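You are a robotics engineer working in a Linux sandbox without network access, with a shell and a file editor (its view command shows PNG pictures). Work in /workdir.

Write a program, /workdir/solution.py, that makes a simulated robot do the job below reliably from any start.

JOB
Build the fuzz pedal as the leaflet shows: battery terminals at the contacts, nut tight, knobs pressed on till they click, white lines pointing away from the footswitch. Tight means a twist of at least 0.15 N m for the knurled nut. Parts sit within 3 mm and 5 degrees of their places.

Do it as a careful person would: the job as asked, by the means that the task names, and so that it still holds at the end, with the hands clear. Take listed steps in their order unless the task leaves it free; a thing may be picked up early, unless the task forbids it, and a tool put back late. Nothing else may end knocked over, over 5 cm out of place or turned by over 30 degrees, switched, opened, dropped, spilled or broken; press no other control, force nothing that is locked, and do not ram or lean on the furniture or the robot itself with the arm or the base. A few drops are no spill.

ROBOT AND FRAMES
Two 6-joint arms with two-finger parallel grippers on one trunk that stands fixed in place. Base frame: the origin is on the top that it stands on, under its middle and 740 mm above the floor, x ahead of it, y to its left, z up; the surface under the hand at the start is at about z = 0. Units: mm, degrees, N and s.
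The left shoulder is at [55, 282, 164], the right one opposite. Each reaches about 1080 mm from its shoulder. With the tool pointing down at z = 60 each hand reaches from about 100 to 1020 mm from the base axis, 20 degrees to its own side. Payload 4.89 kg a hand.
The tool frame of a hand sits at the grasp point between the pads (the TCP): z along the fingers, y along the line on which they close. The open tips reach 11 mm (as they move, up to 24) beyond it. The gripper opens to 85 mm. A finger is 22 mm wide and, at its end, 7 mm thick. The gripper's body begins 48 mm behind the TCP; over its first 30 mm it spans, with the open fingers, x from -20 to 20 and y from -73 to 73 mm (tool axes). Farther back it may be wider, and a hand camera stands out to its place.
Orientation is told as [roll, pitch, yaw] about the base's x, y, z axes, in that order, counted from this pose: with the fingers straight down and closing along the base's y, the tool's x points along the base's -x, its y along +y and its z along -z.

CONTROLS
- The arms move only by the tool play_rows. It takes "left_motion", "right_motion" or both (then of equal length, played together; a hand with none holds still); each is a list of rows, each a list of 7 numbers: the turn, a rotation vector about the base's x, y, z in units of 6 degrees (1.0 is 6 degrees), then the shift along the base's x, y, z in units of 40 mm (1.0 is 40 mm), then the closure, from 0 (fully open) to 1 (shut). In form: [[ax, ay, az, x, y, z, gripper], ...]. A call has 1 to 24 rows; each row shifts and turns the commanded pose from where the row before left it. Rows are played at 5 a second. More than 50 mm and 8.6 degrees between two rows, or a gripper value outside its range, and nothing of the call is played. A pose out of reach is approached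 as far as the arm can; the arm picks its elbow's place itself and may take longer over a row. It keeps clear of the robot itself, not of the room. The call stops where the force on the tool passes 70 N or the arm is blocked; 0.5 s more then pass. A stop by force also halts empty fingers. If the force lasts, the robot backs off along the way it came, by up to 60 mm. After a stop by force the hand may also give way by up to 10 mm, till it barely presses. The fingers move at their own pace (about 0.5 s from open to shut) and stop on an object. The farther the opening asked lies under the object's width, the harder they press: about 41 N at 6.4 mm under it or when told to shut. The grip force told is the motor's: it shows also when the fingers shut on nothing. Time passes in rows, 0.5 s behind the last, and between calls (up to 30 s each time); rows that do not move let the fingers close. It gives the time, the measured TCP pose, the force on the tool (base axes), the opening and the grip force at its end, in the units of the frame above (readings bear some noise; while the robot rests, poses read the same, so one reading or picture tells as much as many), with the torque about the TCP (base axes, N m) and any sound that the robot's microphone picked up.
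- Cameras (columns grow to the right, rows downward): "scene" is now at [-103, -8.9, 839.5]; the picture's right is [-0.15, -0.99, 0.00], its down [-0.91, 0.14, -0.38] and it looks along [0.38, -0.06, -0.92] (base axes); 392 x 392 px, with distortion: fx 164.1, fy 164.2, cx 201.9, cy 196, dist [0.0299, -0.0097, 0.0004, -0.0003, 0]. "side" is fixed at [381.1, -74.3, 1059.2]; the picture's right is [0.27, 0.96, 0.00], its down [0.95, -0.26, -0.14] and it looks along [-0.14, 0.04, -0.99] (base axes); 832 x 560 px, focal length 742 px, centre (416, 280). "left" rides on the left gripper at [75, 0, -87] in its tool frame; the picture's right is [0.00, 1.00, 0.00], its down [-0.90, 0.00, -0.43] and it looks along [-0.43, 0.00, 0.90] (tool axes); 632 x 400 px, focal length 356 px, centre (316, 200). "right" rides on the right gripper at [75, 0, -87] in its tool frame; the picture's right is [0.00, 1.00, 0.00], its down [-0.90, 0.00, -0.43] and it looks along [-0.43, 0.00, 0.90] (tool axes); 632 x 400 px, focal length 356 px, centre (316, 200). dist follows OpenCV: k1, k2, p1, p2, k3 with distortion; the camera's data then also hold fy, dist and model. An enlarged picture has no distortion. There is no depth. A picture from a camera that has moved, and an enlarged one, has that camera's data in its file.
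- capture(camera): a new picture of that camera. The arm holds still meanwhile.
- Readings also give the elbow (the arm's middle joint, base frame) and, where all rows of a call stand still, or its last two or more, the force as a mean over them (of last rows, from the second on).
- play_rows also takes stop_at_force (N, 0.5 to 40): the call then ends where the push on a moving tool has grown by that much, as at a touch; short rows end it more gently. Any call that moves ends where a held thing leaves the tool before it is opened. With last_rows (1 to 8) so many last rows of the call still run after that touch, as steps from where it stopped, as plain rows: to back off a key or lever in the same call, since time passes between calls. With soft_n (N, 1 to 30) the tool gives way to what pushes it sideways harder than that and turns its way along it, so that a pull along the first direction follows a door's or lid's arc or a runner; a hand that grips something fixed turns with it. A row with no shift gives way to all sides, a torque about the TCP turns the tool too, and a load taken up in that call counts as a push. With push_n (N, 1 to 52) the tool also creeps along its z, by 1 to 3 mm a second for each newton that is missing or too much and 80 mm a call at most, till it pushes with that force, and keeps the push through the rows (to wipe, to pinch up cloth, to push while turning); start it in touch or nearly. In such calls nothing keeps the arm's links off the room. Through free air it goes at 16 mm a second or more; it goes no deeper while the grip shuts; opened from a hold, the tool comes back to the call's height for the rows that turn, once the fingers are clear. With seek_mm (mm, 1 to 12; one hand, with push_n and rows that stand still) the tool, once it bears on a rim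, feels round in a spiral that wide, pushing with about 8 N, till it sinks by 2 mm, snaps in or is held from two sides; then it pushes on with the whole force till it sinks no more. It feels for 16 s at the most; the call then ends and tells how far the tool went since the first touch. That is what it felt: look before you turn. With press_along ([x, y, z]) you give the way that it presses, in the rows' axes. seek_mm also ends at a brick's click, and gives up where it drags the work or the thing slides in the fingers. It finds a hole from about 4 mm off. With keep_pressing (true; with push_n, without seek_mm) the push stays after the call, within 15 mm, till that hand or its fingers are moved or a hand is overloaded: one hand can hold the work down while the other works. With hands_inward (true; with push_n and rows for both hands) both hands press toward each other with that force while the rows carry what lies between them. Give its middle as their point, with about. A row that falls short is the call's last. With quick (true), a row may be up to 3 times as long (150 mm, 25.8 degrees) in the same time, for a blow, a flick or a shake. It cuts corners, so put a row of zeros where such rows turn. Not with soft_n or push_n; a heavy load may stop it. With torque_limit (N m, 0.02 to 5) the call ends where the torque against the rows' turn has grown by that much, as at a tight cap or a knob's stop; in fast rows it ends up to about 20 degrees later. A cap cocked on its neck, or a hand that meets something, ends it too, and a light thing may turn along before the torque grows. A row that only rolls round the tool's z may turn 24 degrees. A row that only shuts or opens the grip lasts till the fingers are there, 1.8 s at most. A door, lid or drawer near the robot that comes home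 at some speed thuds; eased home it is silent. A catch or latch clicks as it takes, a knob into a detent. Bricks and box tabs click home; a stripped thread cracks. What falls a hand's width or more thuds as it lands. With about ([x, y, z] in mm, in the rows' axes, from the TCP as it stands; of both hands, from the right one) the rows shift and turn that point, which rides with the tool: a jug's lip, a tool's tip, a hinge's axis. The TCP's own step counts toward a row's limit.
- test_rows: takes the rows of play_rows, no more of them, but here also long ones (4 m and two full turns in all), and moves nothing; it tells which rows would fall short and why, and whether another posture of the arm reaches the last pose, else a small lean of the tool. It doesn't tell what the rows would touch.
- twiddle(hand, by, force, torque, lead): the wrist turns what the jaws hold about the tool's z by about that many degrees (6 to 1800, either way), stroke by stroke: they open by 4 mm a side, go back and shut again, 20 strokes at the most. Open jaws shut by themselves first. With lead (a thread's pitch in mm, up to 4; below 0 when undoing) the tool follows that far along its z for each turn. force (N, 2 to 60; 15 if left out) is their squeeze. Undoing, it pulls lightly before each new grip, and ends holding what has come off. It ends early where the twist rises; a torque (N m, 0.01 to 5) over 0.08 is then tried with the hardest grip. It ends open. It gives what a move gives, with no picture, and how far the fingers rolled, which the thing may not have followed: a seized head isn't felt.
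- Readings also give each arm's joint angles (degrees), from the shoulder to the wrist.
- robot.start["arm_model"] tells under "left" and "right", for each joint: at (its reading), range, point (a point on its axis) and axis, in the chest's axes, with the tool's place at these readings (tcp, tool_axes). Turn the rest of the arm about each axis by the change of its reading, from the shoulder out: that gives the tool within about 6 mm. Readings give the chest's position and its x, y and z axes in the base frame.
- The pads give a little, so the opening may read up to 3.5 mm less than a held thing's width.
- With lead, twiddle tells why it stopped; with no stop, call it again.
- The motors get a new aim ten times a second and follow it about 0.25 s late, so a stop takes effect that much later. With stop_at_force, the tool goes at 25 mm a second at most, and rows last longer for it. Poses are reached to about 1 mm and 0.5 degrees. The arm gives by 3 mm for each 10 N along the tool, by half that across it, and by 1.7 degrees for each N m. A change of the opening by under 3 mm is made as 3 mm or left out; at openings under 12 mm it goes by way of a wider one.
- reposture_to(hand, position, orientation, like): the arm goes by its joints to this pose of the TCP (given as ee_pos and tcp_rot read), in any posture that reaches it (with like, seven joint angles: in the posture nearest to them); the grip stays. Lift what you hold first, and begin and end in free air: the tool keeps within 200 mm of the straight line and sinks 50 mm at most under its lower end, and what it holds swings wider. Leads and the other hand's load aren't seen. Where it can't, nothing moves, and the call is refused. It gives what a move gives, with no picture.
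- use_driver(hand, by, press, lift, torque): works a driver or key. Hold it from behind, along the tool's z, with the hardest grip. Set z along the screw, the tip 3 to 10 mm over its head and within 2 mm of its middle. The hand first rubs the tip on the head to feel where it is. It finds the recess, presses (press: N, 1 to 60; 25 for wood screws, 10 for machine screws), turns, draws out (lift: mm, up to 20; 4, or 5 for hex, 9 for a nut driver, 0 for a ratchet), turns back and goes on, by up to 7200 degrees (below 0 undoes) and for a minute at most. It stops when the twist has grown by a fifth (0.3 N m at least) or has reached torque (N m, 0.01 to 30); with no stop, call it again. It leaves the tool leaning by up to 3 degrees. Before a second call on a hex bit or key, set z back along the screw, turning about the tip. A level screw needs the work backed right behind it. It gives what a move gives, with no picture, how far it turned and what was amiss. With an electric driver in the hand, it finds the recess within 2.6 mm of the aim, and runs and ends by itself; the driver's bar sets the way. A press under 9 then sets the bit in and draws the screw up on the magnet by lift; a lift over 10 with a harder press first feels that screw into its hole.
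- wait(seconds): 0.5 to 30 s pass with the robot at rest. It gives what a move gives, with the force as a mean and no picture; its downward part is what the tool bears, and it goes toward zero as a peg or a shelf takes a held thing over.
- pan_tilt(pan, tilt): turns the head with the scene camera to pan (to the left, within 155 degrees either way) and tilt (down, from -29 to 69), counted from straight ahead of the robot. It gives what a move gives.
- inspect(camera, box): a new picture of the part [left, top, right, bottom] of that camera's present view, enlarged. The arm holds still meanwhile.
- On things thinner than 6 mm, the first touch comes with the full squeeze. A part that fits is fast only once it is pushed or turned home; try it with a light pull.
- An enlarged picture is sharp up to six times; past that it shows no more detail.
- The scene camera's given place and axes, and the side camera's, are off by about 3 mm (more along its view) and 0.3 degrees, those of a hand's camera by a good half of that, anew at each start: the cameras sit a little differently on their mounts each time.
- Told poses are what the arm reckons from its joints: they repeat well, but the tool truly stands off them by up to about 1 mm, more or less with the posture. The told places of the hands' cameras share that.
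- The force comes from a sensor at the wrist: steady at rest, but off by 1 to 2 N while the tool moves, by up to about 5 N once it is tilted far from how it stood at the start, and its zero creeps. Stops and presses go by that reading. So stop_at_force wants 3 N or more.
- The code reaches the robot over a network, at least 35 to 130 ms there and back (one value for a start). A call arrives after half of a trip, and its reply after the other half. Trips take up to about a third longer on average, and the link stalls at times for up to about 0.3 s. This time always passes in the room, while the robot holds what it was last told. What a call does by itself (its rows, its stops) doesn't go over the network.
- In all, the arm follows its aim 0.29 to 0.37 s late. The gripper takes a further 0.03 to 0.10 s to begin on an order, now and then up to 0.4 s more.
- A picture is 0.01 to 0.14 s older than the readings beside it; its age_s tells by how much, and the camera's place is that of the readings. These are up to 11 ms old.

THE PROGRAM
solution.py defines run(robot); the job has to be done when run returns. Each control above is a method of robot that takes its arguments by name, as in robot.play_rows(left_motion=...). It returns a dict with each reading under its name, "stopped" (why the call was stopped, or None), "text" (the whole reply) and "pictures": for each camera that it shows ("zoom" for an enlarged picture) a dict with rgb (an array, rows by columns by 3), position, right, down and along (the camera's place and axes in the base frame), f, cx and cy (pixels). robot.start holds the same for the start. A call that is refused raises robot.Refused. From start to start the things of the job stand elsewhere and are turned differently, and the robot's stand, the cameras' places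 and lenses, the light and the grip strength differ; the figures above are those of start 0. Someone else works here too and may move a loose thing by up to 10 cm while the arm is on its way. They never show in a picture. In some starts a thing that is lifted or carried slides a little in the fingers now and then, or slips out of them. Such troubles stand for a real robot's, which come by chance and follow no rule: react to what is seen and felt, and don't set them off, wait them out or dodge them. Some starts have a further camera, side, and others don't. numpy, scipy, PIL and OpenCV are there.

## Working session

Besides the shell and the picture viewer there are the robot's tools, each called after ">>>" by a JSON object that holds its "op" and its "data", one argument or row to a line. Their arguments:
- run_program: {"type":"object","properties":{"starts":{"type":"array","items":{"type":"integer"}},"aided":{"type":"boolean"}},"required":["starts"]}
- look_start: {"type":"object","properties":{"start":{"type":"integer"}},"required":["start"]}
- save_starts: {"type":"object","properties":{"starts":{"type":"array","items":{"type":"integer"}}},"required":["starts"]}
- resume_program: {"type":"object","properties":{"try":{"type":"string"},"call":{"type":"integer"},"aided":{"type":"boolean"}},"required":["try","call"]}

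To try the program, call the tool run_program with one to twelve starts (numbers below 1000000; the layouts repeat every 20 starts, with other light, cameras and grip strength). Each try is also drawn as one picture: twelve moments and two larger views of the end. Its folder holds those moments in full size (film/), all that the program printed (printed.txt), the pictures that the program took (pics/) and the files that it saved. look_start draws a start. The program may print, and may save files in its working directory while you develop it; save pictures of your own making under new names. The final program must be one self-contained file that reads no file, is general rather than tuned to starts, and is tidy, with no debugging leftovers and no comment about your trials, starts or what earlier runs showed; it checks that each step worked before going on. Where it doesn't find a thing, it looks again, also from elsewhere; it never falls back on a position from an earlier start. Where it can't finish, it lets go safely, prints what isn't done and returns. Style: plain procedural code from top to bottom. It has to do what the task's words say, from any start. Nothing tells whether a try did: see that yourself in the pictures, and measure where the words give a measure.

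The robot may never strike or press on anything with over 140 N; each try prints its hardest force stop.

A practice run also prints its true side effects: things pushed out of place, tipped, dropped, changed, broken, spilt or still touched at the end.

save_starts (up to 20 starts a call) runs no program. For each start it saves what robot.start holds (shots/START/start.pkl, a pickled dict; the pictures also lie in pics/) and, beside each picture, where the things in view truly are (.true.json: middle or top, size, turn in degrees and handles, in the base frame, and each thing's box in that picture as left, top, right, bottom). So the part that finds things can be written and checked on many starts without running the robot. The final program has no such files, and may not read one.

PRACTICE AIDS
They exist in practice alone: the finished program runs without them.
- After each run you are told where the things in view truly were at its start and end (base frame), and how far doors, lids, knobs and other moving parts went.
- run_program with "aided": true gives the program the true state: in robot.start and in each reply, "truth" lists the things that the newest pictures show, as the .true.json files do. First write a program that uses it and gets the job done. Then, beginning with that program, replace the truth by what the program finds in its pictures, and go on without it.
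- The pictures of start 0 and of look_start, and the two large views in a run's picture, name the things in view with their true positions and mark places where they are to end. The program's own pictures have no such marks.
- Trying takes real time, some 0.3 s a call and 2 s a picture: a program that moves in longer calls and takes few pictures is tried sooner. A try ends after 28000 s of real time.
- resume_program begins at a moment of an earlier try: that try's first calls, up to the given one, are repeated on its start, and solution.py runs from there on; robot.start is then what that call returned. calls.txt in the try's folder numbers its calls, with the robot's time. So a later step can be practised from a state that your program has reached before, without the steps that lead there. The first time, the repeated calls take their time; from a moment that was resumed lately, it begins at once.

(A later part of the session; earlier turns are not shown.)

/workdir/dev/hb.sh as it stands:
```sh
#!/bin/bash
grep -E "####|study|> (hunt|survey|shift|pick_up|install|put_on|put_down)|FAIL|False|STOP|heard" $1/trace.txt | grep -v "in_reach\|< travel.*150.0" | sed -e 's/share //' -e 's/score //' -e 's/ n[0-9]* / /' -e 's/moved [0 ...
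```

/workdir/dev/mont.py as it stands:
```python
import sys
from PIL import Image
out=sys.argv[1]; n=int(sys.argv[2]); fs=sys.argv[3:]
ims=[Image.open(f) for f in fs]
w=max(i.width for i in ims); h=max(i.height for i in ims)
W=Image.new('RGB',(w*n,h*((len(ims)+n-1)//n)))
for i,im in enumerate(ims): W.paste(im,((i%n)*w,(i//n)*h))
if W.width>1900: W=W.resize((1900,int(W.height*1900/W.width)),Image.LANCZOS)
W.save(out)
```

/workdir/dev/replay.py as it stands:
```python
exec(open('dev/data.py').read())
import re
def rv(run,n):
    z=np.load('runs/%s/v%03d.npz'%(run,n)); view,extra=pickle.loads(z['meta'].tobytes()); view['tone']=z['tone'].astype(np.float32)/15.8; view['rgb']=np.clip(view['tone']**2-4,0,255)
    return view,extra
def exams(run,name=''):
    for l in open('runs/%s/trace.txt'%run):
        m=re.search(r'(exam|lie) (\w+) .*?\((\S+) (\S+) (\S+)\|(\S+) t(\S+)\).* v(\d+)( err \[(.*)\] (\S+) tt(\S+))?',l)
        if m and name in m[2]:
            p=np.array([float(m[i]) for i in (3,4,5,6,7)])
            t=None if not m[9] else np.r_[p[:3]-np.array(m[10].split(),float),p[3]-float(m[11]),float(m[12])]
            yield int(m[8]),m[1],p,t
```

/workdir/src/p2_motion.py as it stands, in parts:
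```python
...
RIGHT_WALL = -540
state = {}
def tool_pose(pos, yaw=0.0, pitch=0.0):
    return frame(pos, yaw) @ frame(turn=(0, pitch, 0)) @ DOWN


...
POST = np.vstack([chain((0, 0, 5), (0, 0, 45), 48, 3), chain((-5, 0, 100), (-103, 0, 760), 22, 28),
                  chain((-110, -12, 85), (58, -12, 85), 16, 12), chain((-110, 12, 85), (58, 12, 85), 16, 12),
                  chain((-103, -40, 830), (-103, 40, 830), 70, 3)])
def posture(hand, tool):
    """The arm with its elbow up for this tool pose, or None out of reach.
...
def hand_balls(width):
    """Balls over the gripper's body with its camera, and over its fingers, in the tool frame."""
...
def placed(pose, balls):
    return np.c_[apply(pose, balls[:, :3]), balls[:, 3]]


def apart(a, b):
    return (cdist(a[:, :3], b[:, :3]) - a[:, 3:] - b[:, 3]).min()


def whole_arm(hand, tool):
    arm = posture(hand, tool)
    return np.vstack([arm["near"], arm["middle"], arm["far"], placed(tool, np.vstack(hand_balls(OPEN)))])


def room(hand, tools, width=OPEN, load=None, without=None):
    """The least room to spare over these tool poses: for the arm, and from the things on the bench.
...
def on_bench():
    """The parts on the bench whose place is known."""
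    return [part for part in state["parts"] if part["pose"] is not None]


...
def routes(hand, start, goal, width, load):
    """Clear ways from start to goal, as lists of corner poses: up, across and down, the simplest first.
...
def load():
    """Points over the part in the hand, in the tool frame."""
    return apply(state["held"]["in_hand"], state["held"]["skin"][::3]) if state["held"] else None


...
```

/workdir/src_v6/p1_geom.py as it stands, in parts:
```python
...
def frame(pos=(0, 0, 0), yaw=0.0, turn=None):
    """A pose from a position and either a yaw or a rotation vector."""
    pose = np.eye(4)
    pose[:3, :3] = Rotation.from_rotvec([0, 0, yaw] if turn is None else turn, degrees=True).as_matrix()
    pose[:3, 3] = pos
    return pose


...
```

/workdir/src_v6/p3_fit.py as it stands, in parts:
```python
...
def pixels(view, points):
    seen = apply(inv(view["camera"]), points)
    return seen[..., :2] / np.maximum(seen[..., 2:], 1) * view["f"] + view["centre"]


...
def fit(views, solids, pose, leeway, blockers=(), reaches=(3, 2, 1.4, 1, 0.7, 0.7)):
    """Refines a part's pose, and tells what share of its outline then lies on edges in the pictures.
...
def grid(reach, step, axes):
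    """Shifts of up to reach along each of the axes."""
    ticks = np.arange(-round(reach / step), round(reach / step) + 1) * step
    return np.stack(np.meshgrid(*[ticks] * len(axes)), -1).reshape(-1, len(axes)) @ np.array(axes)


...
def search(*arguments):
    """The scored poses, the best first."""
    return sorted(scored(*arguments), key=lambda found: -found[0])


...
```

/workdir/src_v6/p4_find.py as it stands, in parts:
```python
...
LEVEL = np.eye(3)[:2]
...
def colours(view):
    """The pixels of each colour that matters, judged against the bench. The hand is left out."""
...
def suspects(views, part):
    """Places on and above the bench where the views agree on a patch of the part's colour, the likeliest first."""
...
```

View /tmp/m.png

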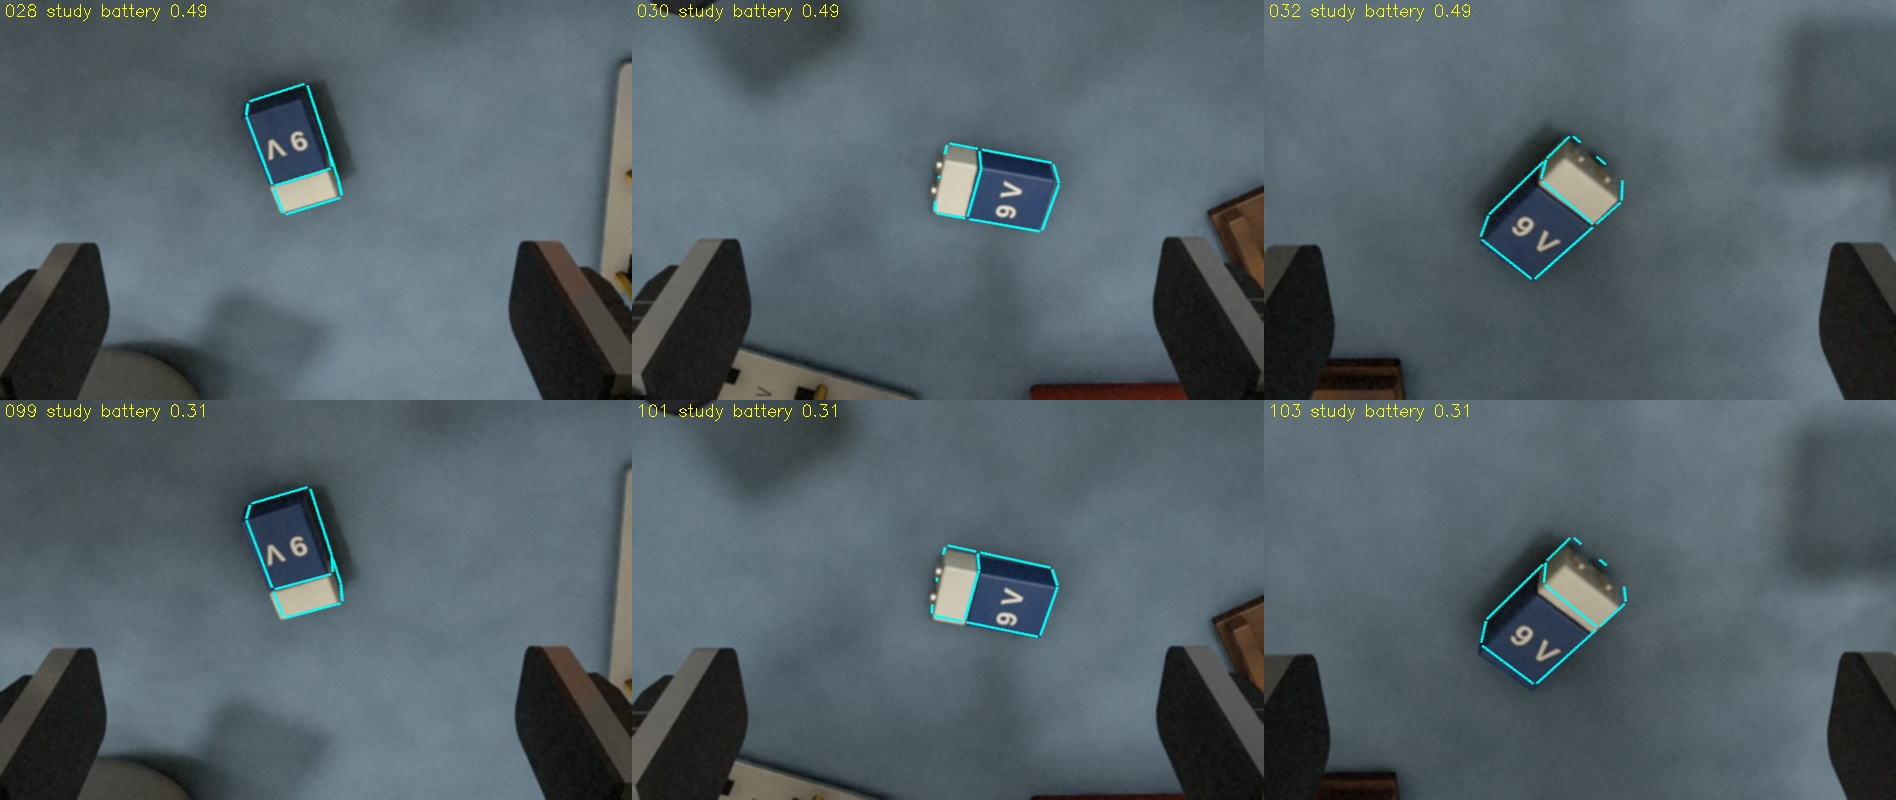

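```bash
cd /workdir && awk '$1>=38 && $1<=56' runs/042_start44/trace.txt | cut -c1-170;  for d in runs/041_* runs/042_*; do echo -n "$d: "; grep -A2 "> level_lens" $d/trace.txt | grep -A1 "exam chassis" | grep "exam chassis" | awk 'NR%2==0{printf "%s ", $10}' | sed 's/|[^ ]*//g'; echo; done
```

```text
38  whole v016
38 > install battery (0.0 19.0 5.6|0.0 t0.0) t=25
38  > level_lens left (174.2 -153.9 32.7|-134.6 t0.0) t=25
41   exam chassis share 0.55 score 0.79 (185.0 -137.7 -0.0|135.2 t0.0) n785  moved 4.0 0.3  v017 err [-2.   0.3 -0. ] 0.2 tt0
42   exam chassis share 0.86 score 0.79 (184.5 -138.3 -2.5|135.1 t0.0) n787  moved 2.7 0.1  v018 err [-2.5 -0.3 -2.5] 0.1 tt0
42  > pick_up left battery (0.0 1.8 27.1|90.0 t0.0) 26.5 46.5 t=30
46   exam battery share 0.97 score 0.85 (287.6 192.8 -0.0|141.1 t0.0) n197  moved 3.9 0.6  v019 err [-2.2 -0.2 -0.3] 0.1 tt0
48   . l 3 stop=6 (286.3 190.8 56.3|-129.1 t0.1) F [-0.1, 0.6, -0.4] Tz 0.01 w 46.4 0.1  
49   . l 10 stop=6 (287.0 191.1 26.8|-129.1 t0.1) F [0.0, 1.2, 0.2] Tz 0.01 w 46.4 0.0  
50   exam battery share 0.92 score 0.81 (287.9 192.7 0.0|141.1 t0.0) n197  moved 0.3 0.0  v020 err [-1.8 -0.2 -0.2] 0.1 tt0
52   exam battery share 0.94 score 0.80 (287.4 193.1 0.0|140.8 t0.0) n163  moved 0.6 0.2  v021 err [-2.4 -0.9 -0.2] -0.2 tt0
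53  > put_on left (0.0 19.0 5.6|0.0 t0.0) t=43
55   . l 11 (167.8 -64.2 128.7|-133.4 t0.2) F [0.1, 0.7, -0.7] Tz 0.0 w 36.4 0.0  heard: thud
55   #### dropped battery row 8 of 12
56   . l 1 (167.9 -64.1 128.7|-133.4 t0.2) F [-0.2, 1.0, -0.6] Tz 0.01 w 0.0 21.6  
56   < travel left (139.0 -127.3 135.0|-134.7 t0.1) = False
56   < see_pedal left (171.0 -153.2 32.5|-134.7 t0.1) = False
56  < put_on = False
56  > put_aside left t=47
runs/041_start69: -3.5 
runs/041_start70: -4.8 
runs/041_start71: -1.1 -2.5 
runs/041_start72: 0.4 2.8 
runs/041_start73: -3.3 -0.4 
runs/041_start74: -4.0 -2.8 
runs/041_start75: -1.4 
runs/041_start76: 0.3 -3.1 
runs/041_start77: -3.8 
runs/041_start78: 2.4 
runs/041_start79: 2.2 
runs/041_start88: -3.6 1.1 
runs/042_start41: -5.2 -3.4 
runs/042_start44: -2.5 
runs/042_start45: -0.5 -2.5 
runs/042_start50: -5.5 -2.8 
runs/042_start53: 1.1 1.0 
runs/042_start54: -3.6 -0.5 
runs/042_start58: -3.8 -0.3 
runs/042_start59: 4.7 -2.5 
```

```bash
cd /workdir && cat > dev/cal2.py <<'E'
exec(open('dev/replay.py').read())
np.set_printoptions(precision=1,suppress=True,linewidth=170)
for run in sys.argv[1:]:
  n=0
  for l in open('runs/%s/trace.txt'%run):
    m=re.search(r'study (\w+) \[.*?\] (\S+) \((\S+) (\S+) (\S+)\|(\S+) t(\S+)\) v(\d+) v(\d+) cpu \d+ err \[(.*)\] (\S+) tt(\S+)',l)
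    if m and float(m[2])>.3 and float(m[12])==0 and float(m[5])<4 and m[1] in('battery','shell','nut','board') and n<2:
        n+=1; V=[rv(run,i) for i in range(int(m[8]),int(m[9])+1)]; part=V[0][1][1]; pose=frame((float(m[3]),float(m[4]),0),float(m[6])); E=[]
        for v,_ in V:
            p=search([v],part['solids'],[pose],grid(4,1,LEVEL),1)[0][1]; p,s=fit([v],part['solids'],p,(5,5,.02,.02,.02,5))
            q,s=fit([v],part['solids'],p,(9,9,9,.02,.02,5))
            E.append((p[:2,3],v['tool'][:2,:2],q[2,3]))
        A=np.vstack([np.c_[np.eye(2),R] for _,R,_ in E]); b=np.hstack([p for p,_,_ in E]); x=np.linalg.lstsq(A,b,rcond=None)[0]
        hand='left' if norm((inv(V[0][0]['tool'])@V[0][0]['camera'])[:3,3])>0 else ''
        print(run[-7:],m[1],m[2],'lens',(inv(V[0][0]['tool'])@V[0][0]['camera'])[:3,3],'err in tool xy',x[2:],'resid %.1f'%np.std(A@x-b),'z by size',np.mean([z for _,_,z in E]).round(1))
E
python3 dev/cal2.py 042_start{41,44,45,50,53,54,58,59}
```

```text
start41 battery 0.71 lens [ 76.1  -0.5 -90.2] err in tool xy [-0.4  0. ] resid 0.1 z by size -0.7
start41 battery 0.68 lens [ 76.1  -0.5 -90.2] err in tool xy [-0.5  0.2] resid 0.2 z by size -1.7
start44 battery 0.49 lens [ 75.1  -0.2 -89.7] err in tool xy [-1.7 -1.4] resid 0.2 z by size -1.2
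start44 battery 0.31 lens [ 75.1  -0.2 -89.7] err in tool xy [-1.7 -1.3] resid 0.1 z by size -1.3
start45 battery 0.65 lens [ 74.4   0.1 -87.5] err in tool xy [-1.1 -0.2] resid 0.2 z by size 0.0
start45 battery 0.68 lens [ 74.4   0.1 -87.5] err in tool xy [-0.9 -0.2] resid 0.1 z by size -1.5
start50 battery 0.71 lens [ 74.7   1.1 -87.9] err in tool xy [-0.7  0.1] resid 0.1 z by size -1.6
start50 board 0.65 lens [ 74.7   1.1 -87.9] err in tool xy [-0.5 -0. ] resid 0.2 z by size 0.7
start53 board 0.69 lens [ 76.8  -0.9 -87.1] err in tool xy [0.3 0.2] resid 0.2 z by size -0.6
start53 shell 0.96 lens [ 74.   -0.8 -83.9] err in tool xy [-0.2  0.6] resid 0.2 z by size -1.4
start54 battery 0.78 lens [ 75.2  -0.3 -88.2] err in tool xy [-0.4  0. ] resid 0.1 z by size -2.1
start54 battery 0.75 lens [ 75.2  -0.3 -88.2] err in tool xy [-0.4  0.2] resid 0.2 z by size -2.8
start58 battery 0.64 lens [ 75.5   0.7 -87.8] err in tool xy [-0.9  0.4] resid 0.1 z by size -0.6
start59 battery 0.68 lens [ 73.1   0.  -83.9] err in tool xy [1.5 0.1] resid 0.0 z by size -3.5
start59 battery 0.68 lens [ 74.7   0.2 -87.9] err in tool xy [-1.  -0.1] resid 0.1 z by size -0.6
```

```bash
cd /workdir && cat > /tmp/c4.py <<'E'
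exec(open('dev/replay.py').read())
run='042_start58'
state.update(pickle.load(open('runs/%s/state_196.pkl'%run,'rb')))
V=[rv(run,i)[0] for i in range(57,63)]
part=[p for p in state['parts'] if p['name']=='battery'][0]; print(part['left_at'],[(p['name'],p['pose'][:3,3].round()) for p in on_bench()])
ims=[]
for v in V:
    m=colours(v); u=pixels(v,np.array([224,-109,12.])).astype(int)
    im=np.clip((v['rgb']/255)**.7*255,0,255).astype(np.uint8); im2=im.copy(); im2[m['pale']]=(255,0,255)
    P=np.pad(np.hstack([im]),((60,60),(60,60),(0,0))); Q=np.pad(im2,((60,60),(60,60),(0,0)))
    x,y=np.clip(u,0,[631,399])
    ims.append(np.vstack([P[y:y+120,x:x+120],Q[y:y+120,x:x+120]]))
cv2.imwrite('/tmp/m.png',cv2.resize(np.hstack(ims),None,fx=2,fy=2)[:,:,::-1])
print(suspects(V,part))
E
python3 /tmp/c4.py
```

```text
[214.3 -92.3] [('shell', array([137.,  79.,  -0.])), ('board', array([366., -95.,  -2.])), ('chassis', array([333.,  55.,  -0.])), ('nut', array([404., 260.,  -0.])), ('knob', array([271., -47.,  -0.])), ('knob', array([415., -33.,  -0.])), ('knob', array([ 269., -141.,   -0.]))]
[array([ 222., -111.,   18.]), array([123.,  81.,  30.]), array([222., -63.,  84.]), array([54., 27., 84.]), array([ -12., -159.,   84.]), array([-18., -87.,  72.])]
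```

View /tmp/m.png

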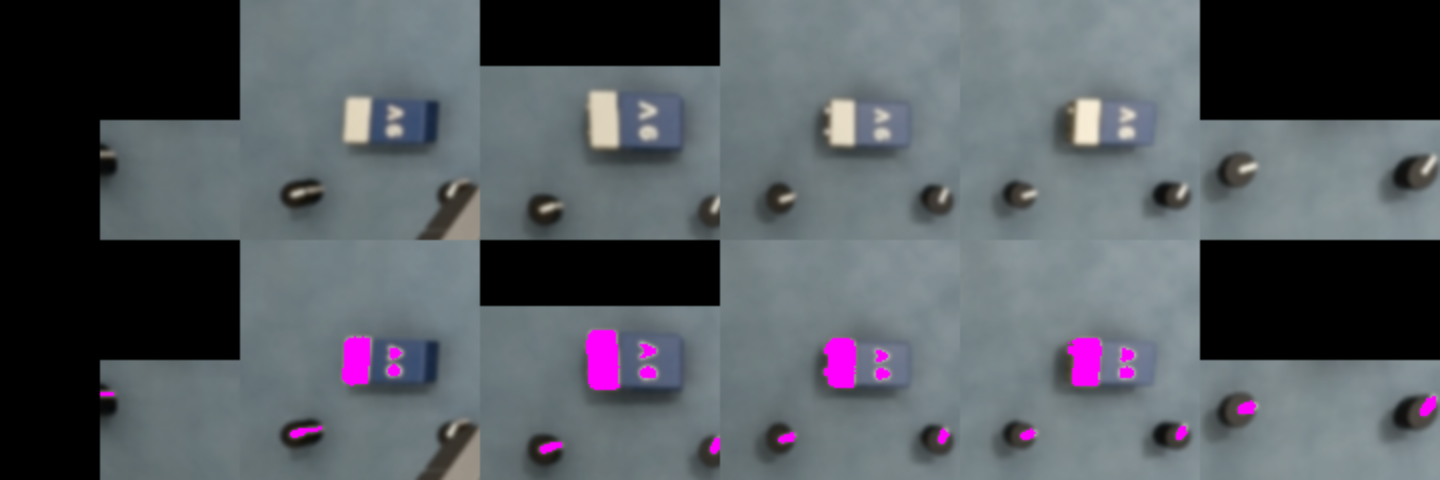

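```bash
cd /workdir && sed -n '216,224p' runs/042_start58/calls.txt | tr '\n' ';'; echo; awk '$1>=215 && $1<=236' runs/042_start58/trace.txt | cut -c1-150; cat >> /tmp/c4.py <<'E'
place=np.array([222,-111,18.]); print(state['aim']['left'].round(1),state['hand'])
for yaw in range(-150,180,60):
    t=tool_pose((*place[:2],150),yaw)@frame((50,0,0)); print(yaw,room('right',[t]),posture('right',t)['roll'],len(list(zip(range(1),routes('right',V[-1]['tool'],t,85.2,None)))))
print(room('right',[V[-1]['tool']]),V[-1]['tool'][:3,3])
E
python3 /tmp/c4.py
```

```text
216 259.0 s capture;217 259.9 s test_rows;218 263.6 s play_rows;219 263.7 s inspect;220 263.8 s test_rows;221 269.3 s play_rows;222 272.8 s play_rows;223 272.9 s inspect;224 272.9 s test_rows;
216   whole v062
216   < travel right (265.3 -86.0 150.0|-150.0 t0.0) = False
219   < travel right (178.7 -86.0 150.0|-30.0 t0.0) = False
219   < travel right (178.7 -136.0 150.0|30.0 t0.0) = False
219   < travel right (222.0 -161.0 150.0|90.0 t0.0) = False
219   < travel right (265.3 -136.0 150.0|150.0 t0.0) = False
230   < travel right (79.7 56.0 150.0|30.0 t0.0) = False
236   study battery [123.  81.  30.] 0.07 (122.9 81.0 52.7|-118.2 t153.6) v063 v067 cpu 15 err [-105.   176.2   36.4] 62.8 tt0
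[214.3 -92.3] [('shell', array([137.,  79.,  -0.])), ('board', array([366., -95.,  -2.])), ('chassis', array([333.,  55.,  -0.])), ('nut', array([404., 260.,  -0.])), ('knob', array([271., -47.,  -0.])), ('knob', array([415., -33.,  -0.])), ('knob', array([ 269., -141.,   -0.]))]
[array([ 222., -111.,   18.]), array([123.,  81.,  30.]), array([222., -63.,  84.]), array([54., 27., 84.]), array([ -12., -159.,   84.]), array([-18., -87.,  72.])]
[[ -0.5   0.9  -0.   43. ]
 [  0.9   0.5  -0.  181.3]
 [ -0.   -0.   -1.  704.2]
 [  0.    0.    0.    1. ]] right
-150 (np.float64(-22.256177461162792), 50.0) 171.5640443652907 0
-90 (np.float64(4.334089083033405), 50.0) -135.82208572514193 1
-30 (np.float64(-33.683863034378646), 50.0) -78.22353601077248 0
30 (np.float64(-65.0290117023062), 50.0) -11.51060049778731 0
90 (np.float64(-42.37520935252951), 50.0) 58.04224698806345 0
150 (np.float64(-9.819932418741018), 50.0) 118.34416622787062 0
(np.float64(38.49737139560841), 50.0) [ 349.6 -259.4  340.6]
```

```bash
cd /workdir && cat >> /tmp/c4.py <<'E'
def detail(hand,tool,width=85.2):
    arm=posture(hand,tool); own=placed(tool,np.vstack(hand_balls(width))); every=np.vstack([arm["near"], arm["middle"], arm["far"], own]); front=np.vstack([own,arm['middle'],arm['far']])
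    d,i=state["leaflets"].query(front[:, :3]); k=(d-front[:,3]).argmin()
    return np.round([arm['slack'],apart(own,arm['near'])-25,apart(arm['far'],arm['near'])-30,apart(every,POST)-12,apart(every,whole_arm('left',state['aim']['left']))-20,(every[:, 1] - every[:, 3]).min() - RIGHT_WALL,(d-front[:,3]).min()]),state['leaflets'].data[i[k]],front[k].round()
for yaw in range(-150,180,60):
    t=tool_pose((*place[:2],150),yaw)@frame((50,0,0)); print(yaw,*detail('right',t))
E
python3 /tmp/c4.py | tail -6
```

```text
-150 [-22. 254. 159. 159. 376.  10. 236.] [582.   -48.   156.75] [339. -50. 251.  24.]
-90 [121. 223. 160. 106. 324.   4. 279.] [558.   -54.    90.75] [289. -54. 189.   8.]
-30 [280. 166. 138.  82. 324. -34. 343.] [534.   -48.    24.75] [209. -50. 143.   4.]
30 [280. 101. 114. 107. 376. -65. 355.] [ 540.   -102.     24.75] [ 209. -172.  143.    4.]
90 [280. 119. 113. 161. 410. -42. 289.] [ 564.   -102.     90.75] [ 289. -154.  189.    8.]
150 [191. 166. 136. 186. 409. -10. 251.] [ 588.   -102.    156.75] [ 339. -172.  251.   24.]
```

```bash
cd /workdir && dev/hb.sh runs/042_start50 | cut -c1-120 | awk '$1>=860' | head -32; echo; dev/hb.sh runs/042_start53 | cut -c1-120 | awk '$1>=640' | head -40
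```

```text
866 . l 14 stop=4 (238.0 -91.8 73.2|-61.7 t0.3) F [0.1, 1.0, 1.7] Tz -0.01 w 16.8 27.8 STOP row 12 (left hand): the forc
878 . l 10 push=24 pres=[0, 0, -1] (238.7 -92.9 81.5|-61.8 t0.1) F [-2.7, 5.5, 24.1] Tz -0.01 w 0.0 17.9 heard: snap
885 > install knob (-15.0 38.0 41.3|0.0 t0.0) t=1192
885 > pick_up left knob (0.0 0.0 30.2|75.0 t0.0) 17 37 t=1192
889 < pick_up = False
889 > pick_up left knob (0.0 0.0 30.2|-105.0 t0.0) 17 37 t=1198
901 > put_on left (-15.0 38.0 41.3|0.0 t0.0) t=1214
911 . l 14 stop=4 (241.2 -59.1 73.4|-136.1 t0.2) F [0.7, 0.1, 1.6] Tz -0.01 w 16.8 28.3 STOP row 13 (left hand): the for
923 . l 10 push=24 pres=[0, 0, -1] (240.8 -59.9 81.4|-136.6 t0.2) F [-3.3, 6.3, 23.9] Tz -0.01 w 0.0 18.0 heard: snap
930 > install knob (15.0 38.0 41.3|0.0 t0.0) t=1241
930 > shift_part knob -31.384413279140148 t=1241
933 > pick_up right knob (8.7 0.0 -11.1|-0.0 t38.0) 16.73703100248666 22.73703100248666 t=1249
941 . r 11 stop=6 (213.9 -77.9 74.7|0.5 t37.8) F [-0.3, 1.4, 2.8] Tz -0.05 w 22.9 0.1 STOP row 11 (right hand): the forc
943 < pick_up = False
943 > shift_part knob -31.384413279140148 t=1266
943 > pick_up right knob (-8.7 0.0 -11.1|-0.0 t38.0) 16.737031002486674 22.737031002486674 t=1266
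950 . r 11 stop=6 (252.3 -77.4 84.2|-1.2 t38.1) F [0.0, 1.5, 1.1] Tz 0.11 w 22.9 0.0 STOP row 6 (right hand): the force 
952 < pick_up = False
952 > shift_part knob -31.384413279140148 t=1279
952 > pick_up right knob (8.7 -0.0 -11.1|-0.0 t38.0) 16.737031002486674 22.737031002486674 t=1279
959 . r 10 stop=6 (213.0 -76.4 73.9|-0.5 t37.9) F [0.0, 1.4, 2.2] Tz -0.05 w 22.9 0.1 STOP row 10 (right hand): the forc
961 < pick_up = False
961 > shift_part knob -31.384413279140148 t=1292
961 > pick_up right knob (-8.7 0.0 -11.1|-180.0 t38.0) 16.73703100248666 22.73703100248666 t=1292
969 . r 11 stop=6 (252.3 -76.8 84.0|178.9 t38.2) F [-0.1, 1.4, 1.4] Tz 0.12 w 22.9 0.1 STOP row 6 (right hand): the forc
971 < pick_up = False
971 > shift_part knob -31.384413279140148 t=1309
971 > pick_up right knob (8.7 0.0 -11.1|-0.0 t38.0) 16.737031002486646 22.737031002486646 t=1309
979 . r 10 stop=6 (213.1 -76.1 74.0|-0.2 t37.8) F [0.0, 1.2, 2.0] Tz -0.04 w 22.9 0.0 STOP row 10 (right hand): the forc
981 < pick_up = False
981 > shift_part knob -31.384413279140148 t=1326
981 > pick_up right knob (-8.7 -0.0 -11.1|0.0 t38.0) 16.737031002486674 22.737031002486674 t=1326

653 . l 24 push=23 pres=[0, 0, -1] torq=0.1 (264.8 23.7 71.7|-121.7 t0.1) F [-0.4, -0.6, 1.5] Tz 0.05 w 18.0 0.1 STOP ro
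674 . l 2 (265.1 24.5 74.7|-92.3 t0.4) F [-0.7, -0.1, -0.6] Tz 0.03 w 14.0 0.0 STOP row 2 (left hand): the held thing le
677 . l 7 (264.9 26.2 71.8|-45.2 t0.6) F [-0.8, -0.4, -0.6] Tz 0.02 w 14.0 2.0 STOP row 7 (left hand): the force on the 
686 . l 2 (264.7 24.0 74.9|-92.3 t0.2) F [-0.1, -0.5, -0.5] Tz 0.04 w 14.0 0.1 STOP row 2 (left hand): the held thing le
693 > install knob (0.0 8.0 41.3|0.0 t0.0) t=971
693 > pick_up left knob (0.0 0.0 30.2|-150.0 t0.0) 17 37 t=971
704 > put_on left (0.0 8.0 41.3|0.0 t0.0) t=986
706 . l 11 (233.1 17.0 135.0|-86.8 t0.2) F [0.0, 0.0, -0.6] Tz 0.05 w 27.2 0.1 heard: thud
706 #### dropped knob row 8 of 10
707 < travel left (233.3 16.7 135.0|-86.7 t0.1) = False
707 < see_pedal left (224.5 44.7 71.6|-86.7 t0.1) = False
707 < put_on = False
709 > hunt left knob [6] t=992
747 study knob [234. -54. 12.] 0.96 (233.5 -55.0 16.7|139.9 t180.0) v187 v192 cpu 9 err [ 0.5 -0. 0.5] -140.1 tt180
747 > pick_up left knob (0.0 0.0 30.2|-60.0 t0.0) 17 37 t=1032
758 > put_on left (0.0 8.0 41.3|0.0 t0.0) t=1055
760 #### dropped knob row 18 of 21
761 < travel left (256.8 43.0 135.0|2.9 t0.1) = False
761 < see_pedal left (225.6 45.2 71.8|2.9 t0.1) = False
761 < put_on = False
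763 > hunt left knob [6] t=1064
801 study knob [246. 6. 54.] 0.89 (244.4 7.9 37.9|-45.1 t1.3) v202 v207 cpu 13 err [ 0.5 0.8 -0.8] -84.1 tt0
801 > pick_up left knob (0.0 0.0 30.2|-120.0 t0.0) 17 37 t=1103
805 < pick_up = False
805 > pick_up left knob (0.0 0.0 30.2|165.0 t0.0) 17 37 t=1120
816 > put_on left (0.0 8.0 41.3|0.0 t0.0) t=1132
818 #### dropped knob row 2 of 5
819 < travel left (231.8 41.7 135.0|-131.0 t0.1) = False
819 < see_pedal left (224.3 44.9 71.7|-131.0 t0.1) = False
819 < put_on = False
821 > hunt left knob [6] t=1138
859 study knob [243. 15. 48.] 0.91 (242.9 14.7 37.9|-45.0 t2.4) v218 v223 cpu 14 err [ 0.1 0.4 -0.9] -81.0 tt0
862 < travel left (45.0 180.0 705.0|-60.0 t0.0) = False
862 < park left = False
862 < work_with right = False
863 > pick_up right knob (0.0 0.0 30.2|60.0 t0.0) 17 37 t=1201
868 < pick_up = False
868 > pick_up right knob (0.0 0.0 30.2|-30.0 t0.0) 17 37 t=1211
879 > put_on right (0.0 8.0 41.3|0.0 t0.0) t=1224
889 . r 15 stop=4 (222.9 44.6 72.1|32.1 t0.4) F [0.3, 1.0, 0.6] Tz 0.0 w 17.2 22.7 STOP row 15 (right hand): the force o
```

```bash
cd /workdir && dev/hb.sh runs/042_start59 | cut -c1-120 | grep -v "study.*\] 0\.[012]" | awk '$1>=300' | head -60
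```

```text
302 > put_down left (210.0 -30.0 16.0|-49.8 t80.0) t=473
305 . l 12 stop=4 (215.6 -33.4 23.6|-50.3 t41.9) F [-0.2, 1.8, 2.2] Tz 0.06 w 50.8 26.7 STOP row 12 (left hand): the for
307 > shift_part battery 71.48114192618179 t=482
307 > pick_up left battery (11.7 1.3 15.1|-0.0 t52.0) 50.99000000000001 70.99000000000001 t=482
318 > put_down left (206.1 -22.3 4.5|-50.1 t20.0) t=495
321 . l 12 stop=4 (210.8 -26.4 23.8|-50.0 t32.2) F [-0.2, 1.7, 1.3] Tz 0.03 w 50.8 27.0 STOP row 11 (left hand): the for
323 > hunt left battery [6] t=504
361 study battery [222. -9. 12.] 0.68 (205.2 -19.6 0.0|-53.7 t0.0) v101 v106 cpu 12 err [ 0.2 0.1 -0.2] 0.3 tt0
361 > pick_up left battery (0.0 1.8 27.1|-90.0 t0.0) 26.5 46.5 t=543
372 > put_on left (0.0 19.0 5.6|0.0 t0.0) t=568
382 . l 13 stop=4 (155.9 143.7 35.6|-18.6 t0.4) F [-0.5, 0.3, 1.0] Tz 0.0 w 26.5 26.9 STOP row 12 (left hand): the force
391 > install board (0.0 21.0 24.6|0.0 t0.0) t=587
391 > pick_up left board (0.0 17.0 35.5|-90.0 t0.0) 36 56 t=587
395 < pick_up = False
395 > pick_up left board (0.0 17.0 35.5|90.0 t0.0) 36 56 t=594
406 > put_on left (0.0 21.0 24.6|0.0 t0.0) t=610
408 . l 24 (270.0 -133.3 108.8|-13.7 t0.7) F [-0.6, 0.5, 0.3] Tz -0.02 w 0.0 21.7 STOP row 5 (left hand): the held thing
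408 #### dropped board row 21 of 24
409 < travel left (127.9 68.4 135.0|162.1 t0.2) = False
409 < see_pedal left (139.7 149.0 60.9|162.1 t0.2) = False
409 < put_on = False
411 > hunt left board [6] t=615
449 study board [ 315. -135. 6.] 0.69 (318.5 -134.7 1.2|-84.5 t0.1) v126 v131 cpu 33 err [0.5 0.4 0.8] -0.5 tt0
449 > pick_up left board (7.5 2.0 35.5|-26.6 t0.0) 39.5 59.5 t=653
460 > put_on left (0.0 21.0 24.6|0.0 t0.0) t=697
470 . l 10 stop=4 (157.6 152.3 62.3|40.4 t2.0) F [-0.8, 0.2, 1.2] Tz -0.01 w 39.2 27.3 STOP row 10 (left hand): the forc
479 > install shell (0.0 0.0 5.6|0.0 t0.0) t=718
479 > pick_up left shell (0.0 0.0 31.0|90.0 t0.0) 58 78 t=718
490 > put_on left (0.0 0.0 5.6|0.0 t0.0) t=734
492 . l 21 (257.5 14.9 135.4|161.2 t0.3) F [-0.8, 0.1, 0.4] Tz -0.03 w 68.5 0.0 heard: thud
492 #### dropped shell row 18 of 24
493 < travel left (127.4 69.7 135.0|161.5 t0.2) = False
493 < see_pedal left (176.4 137.6 36.8|161.5 t0.2) = False
493 < put_on = False
495 > hunt left shell [6] t=743
534 study shell [300. -12. 18.] 0.95 (288.0 -14.1 0.1|78.3 t0.0) v150 v155 cpu 7 err [ 0. -0.1 0.6] -0.7 tt0
534 > pick_up left shell (0.0 0.0 31.0|-90.0 t0.0) 58 78 t=786
546 > put_on left (0.0 0.0 5.6|0.0 t0.0) t=810
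548 #### dropped shell row 6 of 9
549 < travel left (225.4 205.7 135.0|-18.3 t0.1) = False
549 < see_pedal left (176.4 137.6 36.4|-18.3 t0.1) = False
549 < put_on = False
551 > hunt left shell [6] t=817
585 study shell [282. 201. 6.] 0.48 (262.8 196.3 -0.0|-101.9 t0.0) v165 v169 cpu 12 err [-0.2 -0.7 0.5] -1.9 tt180
601 #### missing shell [([263.0, 197.0, 16.0], -100.0, 180)]
601 > survey left t=875
651 > hunt left shell [14] t=927
709 study shell [282. 195. 12.] 0.51 (262.6 196.8 -0.0|79.4 t0.0) v211 v215 cpu 12 err [-0.4 -0.2 0.5] 179.4 tt180
712 > pick_up right shell (0.0 0.0 31.0|-90.0 t0.0) 58 78 t=990
717 < pick_up = False
717 > pick_up right shell (0.0 0.0 31.0|90.0 t0.0) 58 78 t=999
728 > put_on right (0.0 0.0 5.6|0.0 t0.0) t=1011
738 . r 24 stop=4 (176.5 136.5 89.7|161.6 t0.4) F [-0.8, -0.2, 0.2] Tz -0.01 w 58.0 26.8 STOP row 6 (right hand): the fo
749 . r 24 stop=4 (175.8 137.3 89.9|161.7 t0.5) F [-0.4, 0.8, 1.3] Tz 0.0 w 58.0 26.3 STOP row 5 (right hand): the force
756 . r 24 stop=4 (175.9 137.9 89.8|161.3 t0.6) F [-0.3, 0.8, 0.9] Tz -0.02 w 58.0 26.7 STOP row 6 (right hand): the for
763 . r 24 stop=4 (175.8 136.5 89.8|161.9 t0.1) F [-0.4, 0.2, 0.5] Tz -0.01 w 58.0 26.5 STOP row 6 (right hand): the for
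770 . r 24 stop=4 (175.6 137.3 89.8|161.9 t0.6) F [0.0, 0.1, 0.2] Tz -0.01 w 58.0 25.7 STOP row 5 (right hand): the forc
777 . r 24 stop=4 (175.7 136.6 89.7|161.5 t0.2) F [-0.4, 0.6, 0.0] Tz 0.0 w 58.0 26.3 STOP row 5 (right hand): the force
778 < put_on = False
778 > put_down right (210.0 -60.0 0.0|71.8 t0.0) t=1059
```

```bash
cd /workdir && awk '$1>=912' runs/042_start53/trace.txt | grep -v "whole\|lie " | cut -c1-150 | tail -42; sed -n '860,864p' runs/042_start53/calls.txt | tr '\n' ';'
```

```text
985    > put_down left (210.0 -90.0 0.0|-60.2 t0.0) t=1350
985     < travel left (199.6 -72.8 29.8|-61.3 t64.9) = False
985    > put_down left (240.0 -90.0 0.0|-0.2 t0.0) t=1350
985     < travel left (219.9 -90.4 29.8|-1.3 t64.9) = False
985    > put_down left (240.0 -90.0 0.0|59.8 t0.0) t=1350
985     < travel left (230.3 -107.7 29.8|58.7 t64.9) = False
985    > put_down left (240.0 -90.0 0.0|-60.2 t0.0) t=1350
985     < travel left (229.6 -72.8 29.8|-61.3 t64.9) = False
985    > put_down left (300.0 -90.0 0.0|-0.2 t0.0) t=1350
985     < travel left (279.9 -90.4 29.8|-1.3 t64.9) = False
985    > put_down left (300.0 -90.0 0.0|59.8 t0.0) t=1350
985     < travel left (290.3 -107.7 29.8|58.7 t64.9) = False
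985    > put_down left (300.0 -90.0 0.0|-60.2 t0.0) t=1350
985     < travel left (289.6 -72.8 29.8|-61.3 t64.9) = False
985 < install = False
985 > put_aside left t=1350
985  > put_down left (330.0 -90.0 0.0|-0.2 t0.0) t=1350
985   < travel left (309.9 -90.4 29.8|-1.3 t64.9) = False
985  > put_down left (330.0 -90.0 0.0|59.8 t0.0) t=1350
985   < travel left (320.3 -107.7 29.8|58.7 t64.9) = False
985  > put_down left (330.0 -90.0 0.0|-60.2 t0.0) t=1350
985   < travel left (319.6 -72.8 29.8|-61.3 t64.9) = False
985  > put_down left (210.0 -90.0 0.0|-0.2 t0.0) t=1350
985   < travel left (189.9 -90.4 29.8|-1.3 t64.9) = False
985  > put_down left (210.0 -90.0 0.0|59.8 t0.0) t=1350
985   < travel left (200.3 -107.7 29.8|58.7 t64.9) = False
985  > put_down left (210.0 -90.0 0.0|-60.2 t0.0) t=1350
985   < travel left (199.6 -72.8 29.8|-61.3 t64.9) = False
985  > put_down left (240.0 -90.0 0.0|-0.2 t0.0) t=1350
985   < travel left (219.9 -90.4 29.8|-1.3 t64.9) = False
985  > put_down left (240.0 -90.0 0.0|59.8 t0.0) t=1350
985   < travel left (230.3 -107.7 29.8|58.7 t64.9) = False
985  > put_down left (240.0 -90.0 0.0|-60.2 t0.0) t=1350
985   < travel left (229.6 -72.8 29.8|-61.3 t64.9) = False
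985  > put_down left (300.0 -90.0 0.0|-0.2 t0.0) t=1350
985   < travel left (279.9 -90.4 29.8|-1.3 t64.9) = False
985  > put_down left (300.0 -90.0 0.0|59.8 t0.0) t=1350
985   < travel left (290.3 -107.7 29.8|58.7 t64.9) = False
985  > put_down left (300.0 -90.0 0.0|-60.2 t0.0) t=1350
985   < travel left (289.6 -72.8 29.8|-61.3 t64.9) = False
986 . l 11 stop=4 (316.1 -95.3 41.3|-1.4 t45.5) F [-3.4, -2.0, 1.9] Tz 0.23 w 0.0 12.9 STOP row 3 (left hand): the force on the tool changed by as muc
990 END
860 1194.7 s play_rows;861 1194.8 s test_rows;862 1199.4 s play_rows;863 1201.3 s play_rows;864 1202.7 s play_rows;
```

```bash
cd /workdir && awk '$1>=930 && $1<=985' runs/042_start53/trace.txt | grep -v "whole\|lie " | cut -c1-190 | head -32
```

```text
930   exam knob share 0.98 score 0.82 (191.0 45.8 64.8|63.6 t0.2) n71 held moved 0.2 0.1  v241 err [0.  0.8 0. ] -0.4 tt0
931   exam chassis share 0.68 score 0.79 (231.4 42.4 -0.1|63.6 t0.0) n275  moved 0.3 0.1  v242 err [ 0.4  0.5 -0.1] 0.6 tt0
933   . l 14 stop=4 (191.6 45.6 72.9|-11.2 t0.1) F [-0.6, -0.4, -0.7] Tz 0.06 w 16.8 22.9 STOP row 13 (left hand): the force on the tool changed by as much as was asked; the commanded pose n
936  > sits left knob (-15.0 38.0 42.1|0.0 t0.0) 2.5 t=1291
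939   exam chassis share 0.66 score 0.88 (232.1 42.7 -0.1|63.5 t0.0) n580  moved 0.8 0.1  v243 err [ 1.1  0.7 -0.1] 0.5 tt0
940   exam knob share 0.98 score 0.89 (191.4 46.0 42.0|63.8 t0.0) n98  moved 0.2 0.3  v244 err [ 0.4  1.  -0.7] -0.2 tt0
940  > press_on left knob (-15.0 38.0 41.3|0.0 t0.0) t=1292
944   . l 5 stop=4 (191.6 46.1 86.0|-11.2 t0.1) F [-0.3, 0.1, -1.1] Tz 0.07 w 0.0 18.3  
945   . l 10 push=24 pres=[0, 0, -1] (191.4 45.5 81.7|-11.2 t0.1) F [-4.7, 5.2, 23.8] Tz 0.07 w 0.0 13.8  heard: snap
948  > sits left knob (-15.0 38.0 41.3|0.0 t0.0) 5 t=1304
951   exam chassis share 0.66 score 0.88 (231.7 42.4 -0.1|63.6 t0.0) n581  moved 0.5 0.0  v245 err [ 0.7  0.4 -0.1] 0.6 tt0
952   exam knob share 0.99 score 0.89 (191.0 45.8 39.5|63.9 t0.0) n98  moved 1.7 0.3  v246 err [-0.   0.8 -2.2] -0.1 tt0
952 > install knob (15.0 38.0 41.3|0.0 t0.0) t=1306
952  > shift_part knob 63.56885948688011 t=1306
952   > pick_up left knob (-8.7 -0.0 -11.1|0.0 t38.0) 16.73703100248666 28.73703100248666 t=1306
956    exam knob share 1.00 score 0.88 (233.1 -54.9 16.7|56.4 t180.0) n78  moved 0.4 0.0  v247 err [0.1 0.1 0.5] 136.4 tt180
958    . l 4 stop=6 (260.3 -54.6 51.0|0.0 t38.0) F [3.0, -1.5, -0.6] Tz -0.09 w 28.5 0.0  
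959    . l 10 stop=6 (242.4 -54.6 28.0|0.0 t38.0) F [2.4, -0.4, 0.2] Tz 0.0 w 28.5 0.0  
960    exam knob share 0.88 score 0.43 (233.1 -54.9 16.7|57.3 t180.0) n60  moved 0.0 0.0  v248 err [0.1 0.1 0.5] 137.3 tt180
962    exam knob share 0.94 score 0.07 (232.9 -54.5 16.7|58.8 t180.0) n49  moved 0.5 0.0  v249 err [-0.1  0.5  0.5] 138.8 tt180
963   > put_down left (330.0 -90.0 11.1|-0.1 t80.0) t=1321
966    . l 12 stop=4 (320.8 -90.0 25.5|-0.2 t42.1) F [-3.7, -1.7, 1.3] Tz 0.19 w 16.5 23.0 STOP row 10 (left hand): the force on the tool changed by as much as was asked; the commanded pose 
968   > put_aside left t=1330
968  > shift_part knob 63.56885948688011 t=1330
968   > pick_up left knob (-20.2 0.0 14.3|0.0 t65.0) 16.737031002486674 36.737031002486674 t=1330
972    exam knob share 0.95 score 0.89 (322.4 -93.7 8.4|-0.2 t90.0) n83  moved 8.7 0.1  v250 err [ 0.6  1.2 -0.6] 89.8 tt90
972   < pick_up = False
972  > shift_part knob 63.56885948688011 t=1335
972   > pick_up left knob (-20.2 -0.0 14.3|-0.0 t65.0) 16.737031002486688 36.73703100248669 t=1335
976    exam knob share 1.00 score 0.89 (322.2 -93.5 8.4|-0.2 t90.0) n78  moved 0.2 0.0  v251 err [ 0.5  1.4 -0.6] 89.8 tt90
978    . l 4 stop=6 (349.1 -93.6 55.8|-0.1 t25.1) F [2.6, -0.6, -0.5] Tz 0.02 w 36.8 0.2  
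979    . l 10 stop=6 (336.1 -93.3 28.5|-0.1 t25.1) F [1.7, -0.6, -0.1] Tz 0.0 w 36.8 0.0  
```

```bash
cd /workdir && awk '$1>=980 && $1<=985' runs/042_start53/trace.txt | grep -v "whole\|lie " | cut -c1-230 | head -9; sed -n '982,987p' runs/042_start53/calls.txt | tr '\n' ';'
```

```text
980    exam knob share 0.96 score 0.89 (322.0 -93.9 8.4|0.0 t90.0) n78  moved 0.5 0.2  v252 err [ 0.2  1.1 -0.6] 90.0 tt90
982    exam knob share 0.86 score 0.85 (322.3 -93.2 8.4|1.7 t90.0) n56  moved 0.8 1.7  v253 err [ 0.5  1.  -0.6] 91.7 tt90
983   > put_down left (330.7 -93.8 2.9|-0.2 t20.0) t=1347
985    . l 13 (316.8 -95.0 41.4|-1.4 t45.4) F [-4.4, -3.1, 11.9] Tz 0.18 w 12.0 13.8  
985    < travel left (316.5 -94.2 38.7|-1.5 t44.9) = False
985   > put_aside left t=1350
985    > put_down left (330.0 -90.0 0.0|-0.2 t0.0) t=1350
985     < travel left (309.9 -90.4 29.8|-1.3 t64.9) = False
985    > put_down left (330.0 -90.0 0.0|59.8 t0.0) t=1350
982 1344.9 s inspect;983 1346.6 s play_rows;984 1346.7 s test_rows;985 1350.1 s play_rows;986 1351.5 s play_rows;987 1352.7 s play_rows;
```

```bash
cd /workdir && r=runs/042_start53; python3 dev/mont.py /tmp/m.png 3 $r/v249.jpg $r/v252.jpg $r/v253.jpg; grep -h "put_down.* t[1-9][0-9]\.\|^[0-9]* *\. [lr] 12 stop=4.* t[2-5][0-9]\." runs/042_start{41,45,50,54}/trace.txt | cut -c1-120 | head -20
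```

```text
143   > put_down left (330.0 -30.0 4.5|-89.2 t20.0) t=134
146    . l 12 stop=4 (331.3 -25.1 23.9|90.2 t31.9) F [0.6, -0.9, 1.7] Tz -0.03 w 50.7 19.3 STOP row 12 (left hand): the 
649   > put_down right (359.2 -89.7 13.0|84.3 t80.0) t=821
652    . r 12 stop=4 (361.1 -72.9 25.4|84.3 t41.8) F [-0.6, 3.7, 1.9] Tz 0.11 w 24.0 34.7 STOP row 12 (right hand): the 
669   > put_down right (353.3 -88.8 4.0|82.2 t20.0) t=845
672    . r 12 stop=4 (355.4 -78.8 27.1|84.1 t32.2) F [0.1, 2.4, 1.5] Tz 0.06 w 24.0 34.9 STOP row 8 (right hand): the fo
1103   > put_down left (360.2 44.2 11.1|60.1 t80.0) t=1403
1106    . l 12 stop=4 (365.5 53.1 22.9|59.7 t54.8) F [1.4, 0.2, 0.5] Tz -0.04 w 16.8 35.0 STOP row 9 (left hand): the fo
1153   > put_down left (360.7 45.1 2.9|-120.7 t20.0) t=1459
1156    . l 12 stop=4 (366.0 55.8 26.3|59.3 t32.0) F [1.2, 1.2, 0.6] Tz 0.0 w 16.8 34.5 STOP row 12 (left hand): the for
106   > put_down left (210.0 -90.0 16.0|55.9 t80.0) t=113
109    . l 12 stop=4 (212.4 -83.5 25.2|54.5 t41.8) F [0.1, -1.9, 0.1] Tz -0.08 w 51.3 25.4 STOP row 11 (left hand): the 
122   > put_down left (204.3 -96.0 4.5|55.8 t20.0) t=136
125    . l 12 stop=4 (205.8 -91.1 24.8|54.6 t32.1) F [0.3, -1.8, -0.4] Tz -0.08 w 51.3 25.4 STOP row 10 (left hand): the
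310   > put_down left (210.0 -60.0 8.6|159.1 t20.0) t=408
313    . l 12 stop=4 (202.3 -57.4 24.5|-20.5 t31.4) F [-0.8, 0.0, -0.1] Tz -0.05 w 66.0 25.4 STOP row 12 (left hand): th
1016   > put_down left (210.0 -90.0 11.1|-120.0 t80.0) t=1419
1019    . l 12 stop=4 (217.2 -78.7 25.5|-120.0 t41.8) F [-0.2, -1.6, -1.4] Tz -0.06 w 16.7 25.7 STOP row 11 (left hand):
1037   > put_down left (216.2 -96.3 2.9|-119.5 t20.0) t=1450
1040    . l 12 stop=4 (222.9 -85.1 27.2|61.7 t32.1) F [-0.1, -1.0, -0.5] Tz -0.05 w 16.7 25.3 STOP row 11 (left hand): t
```

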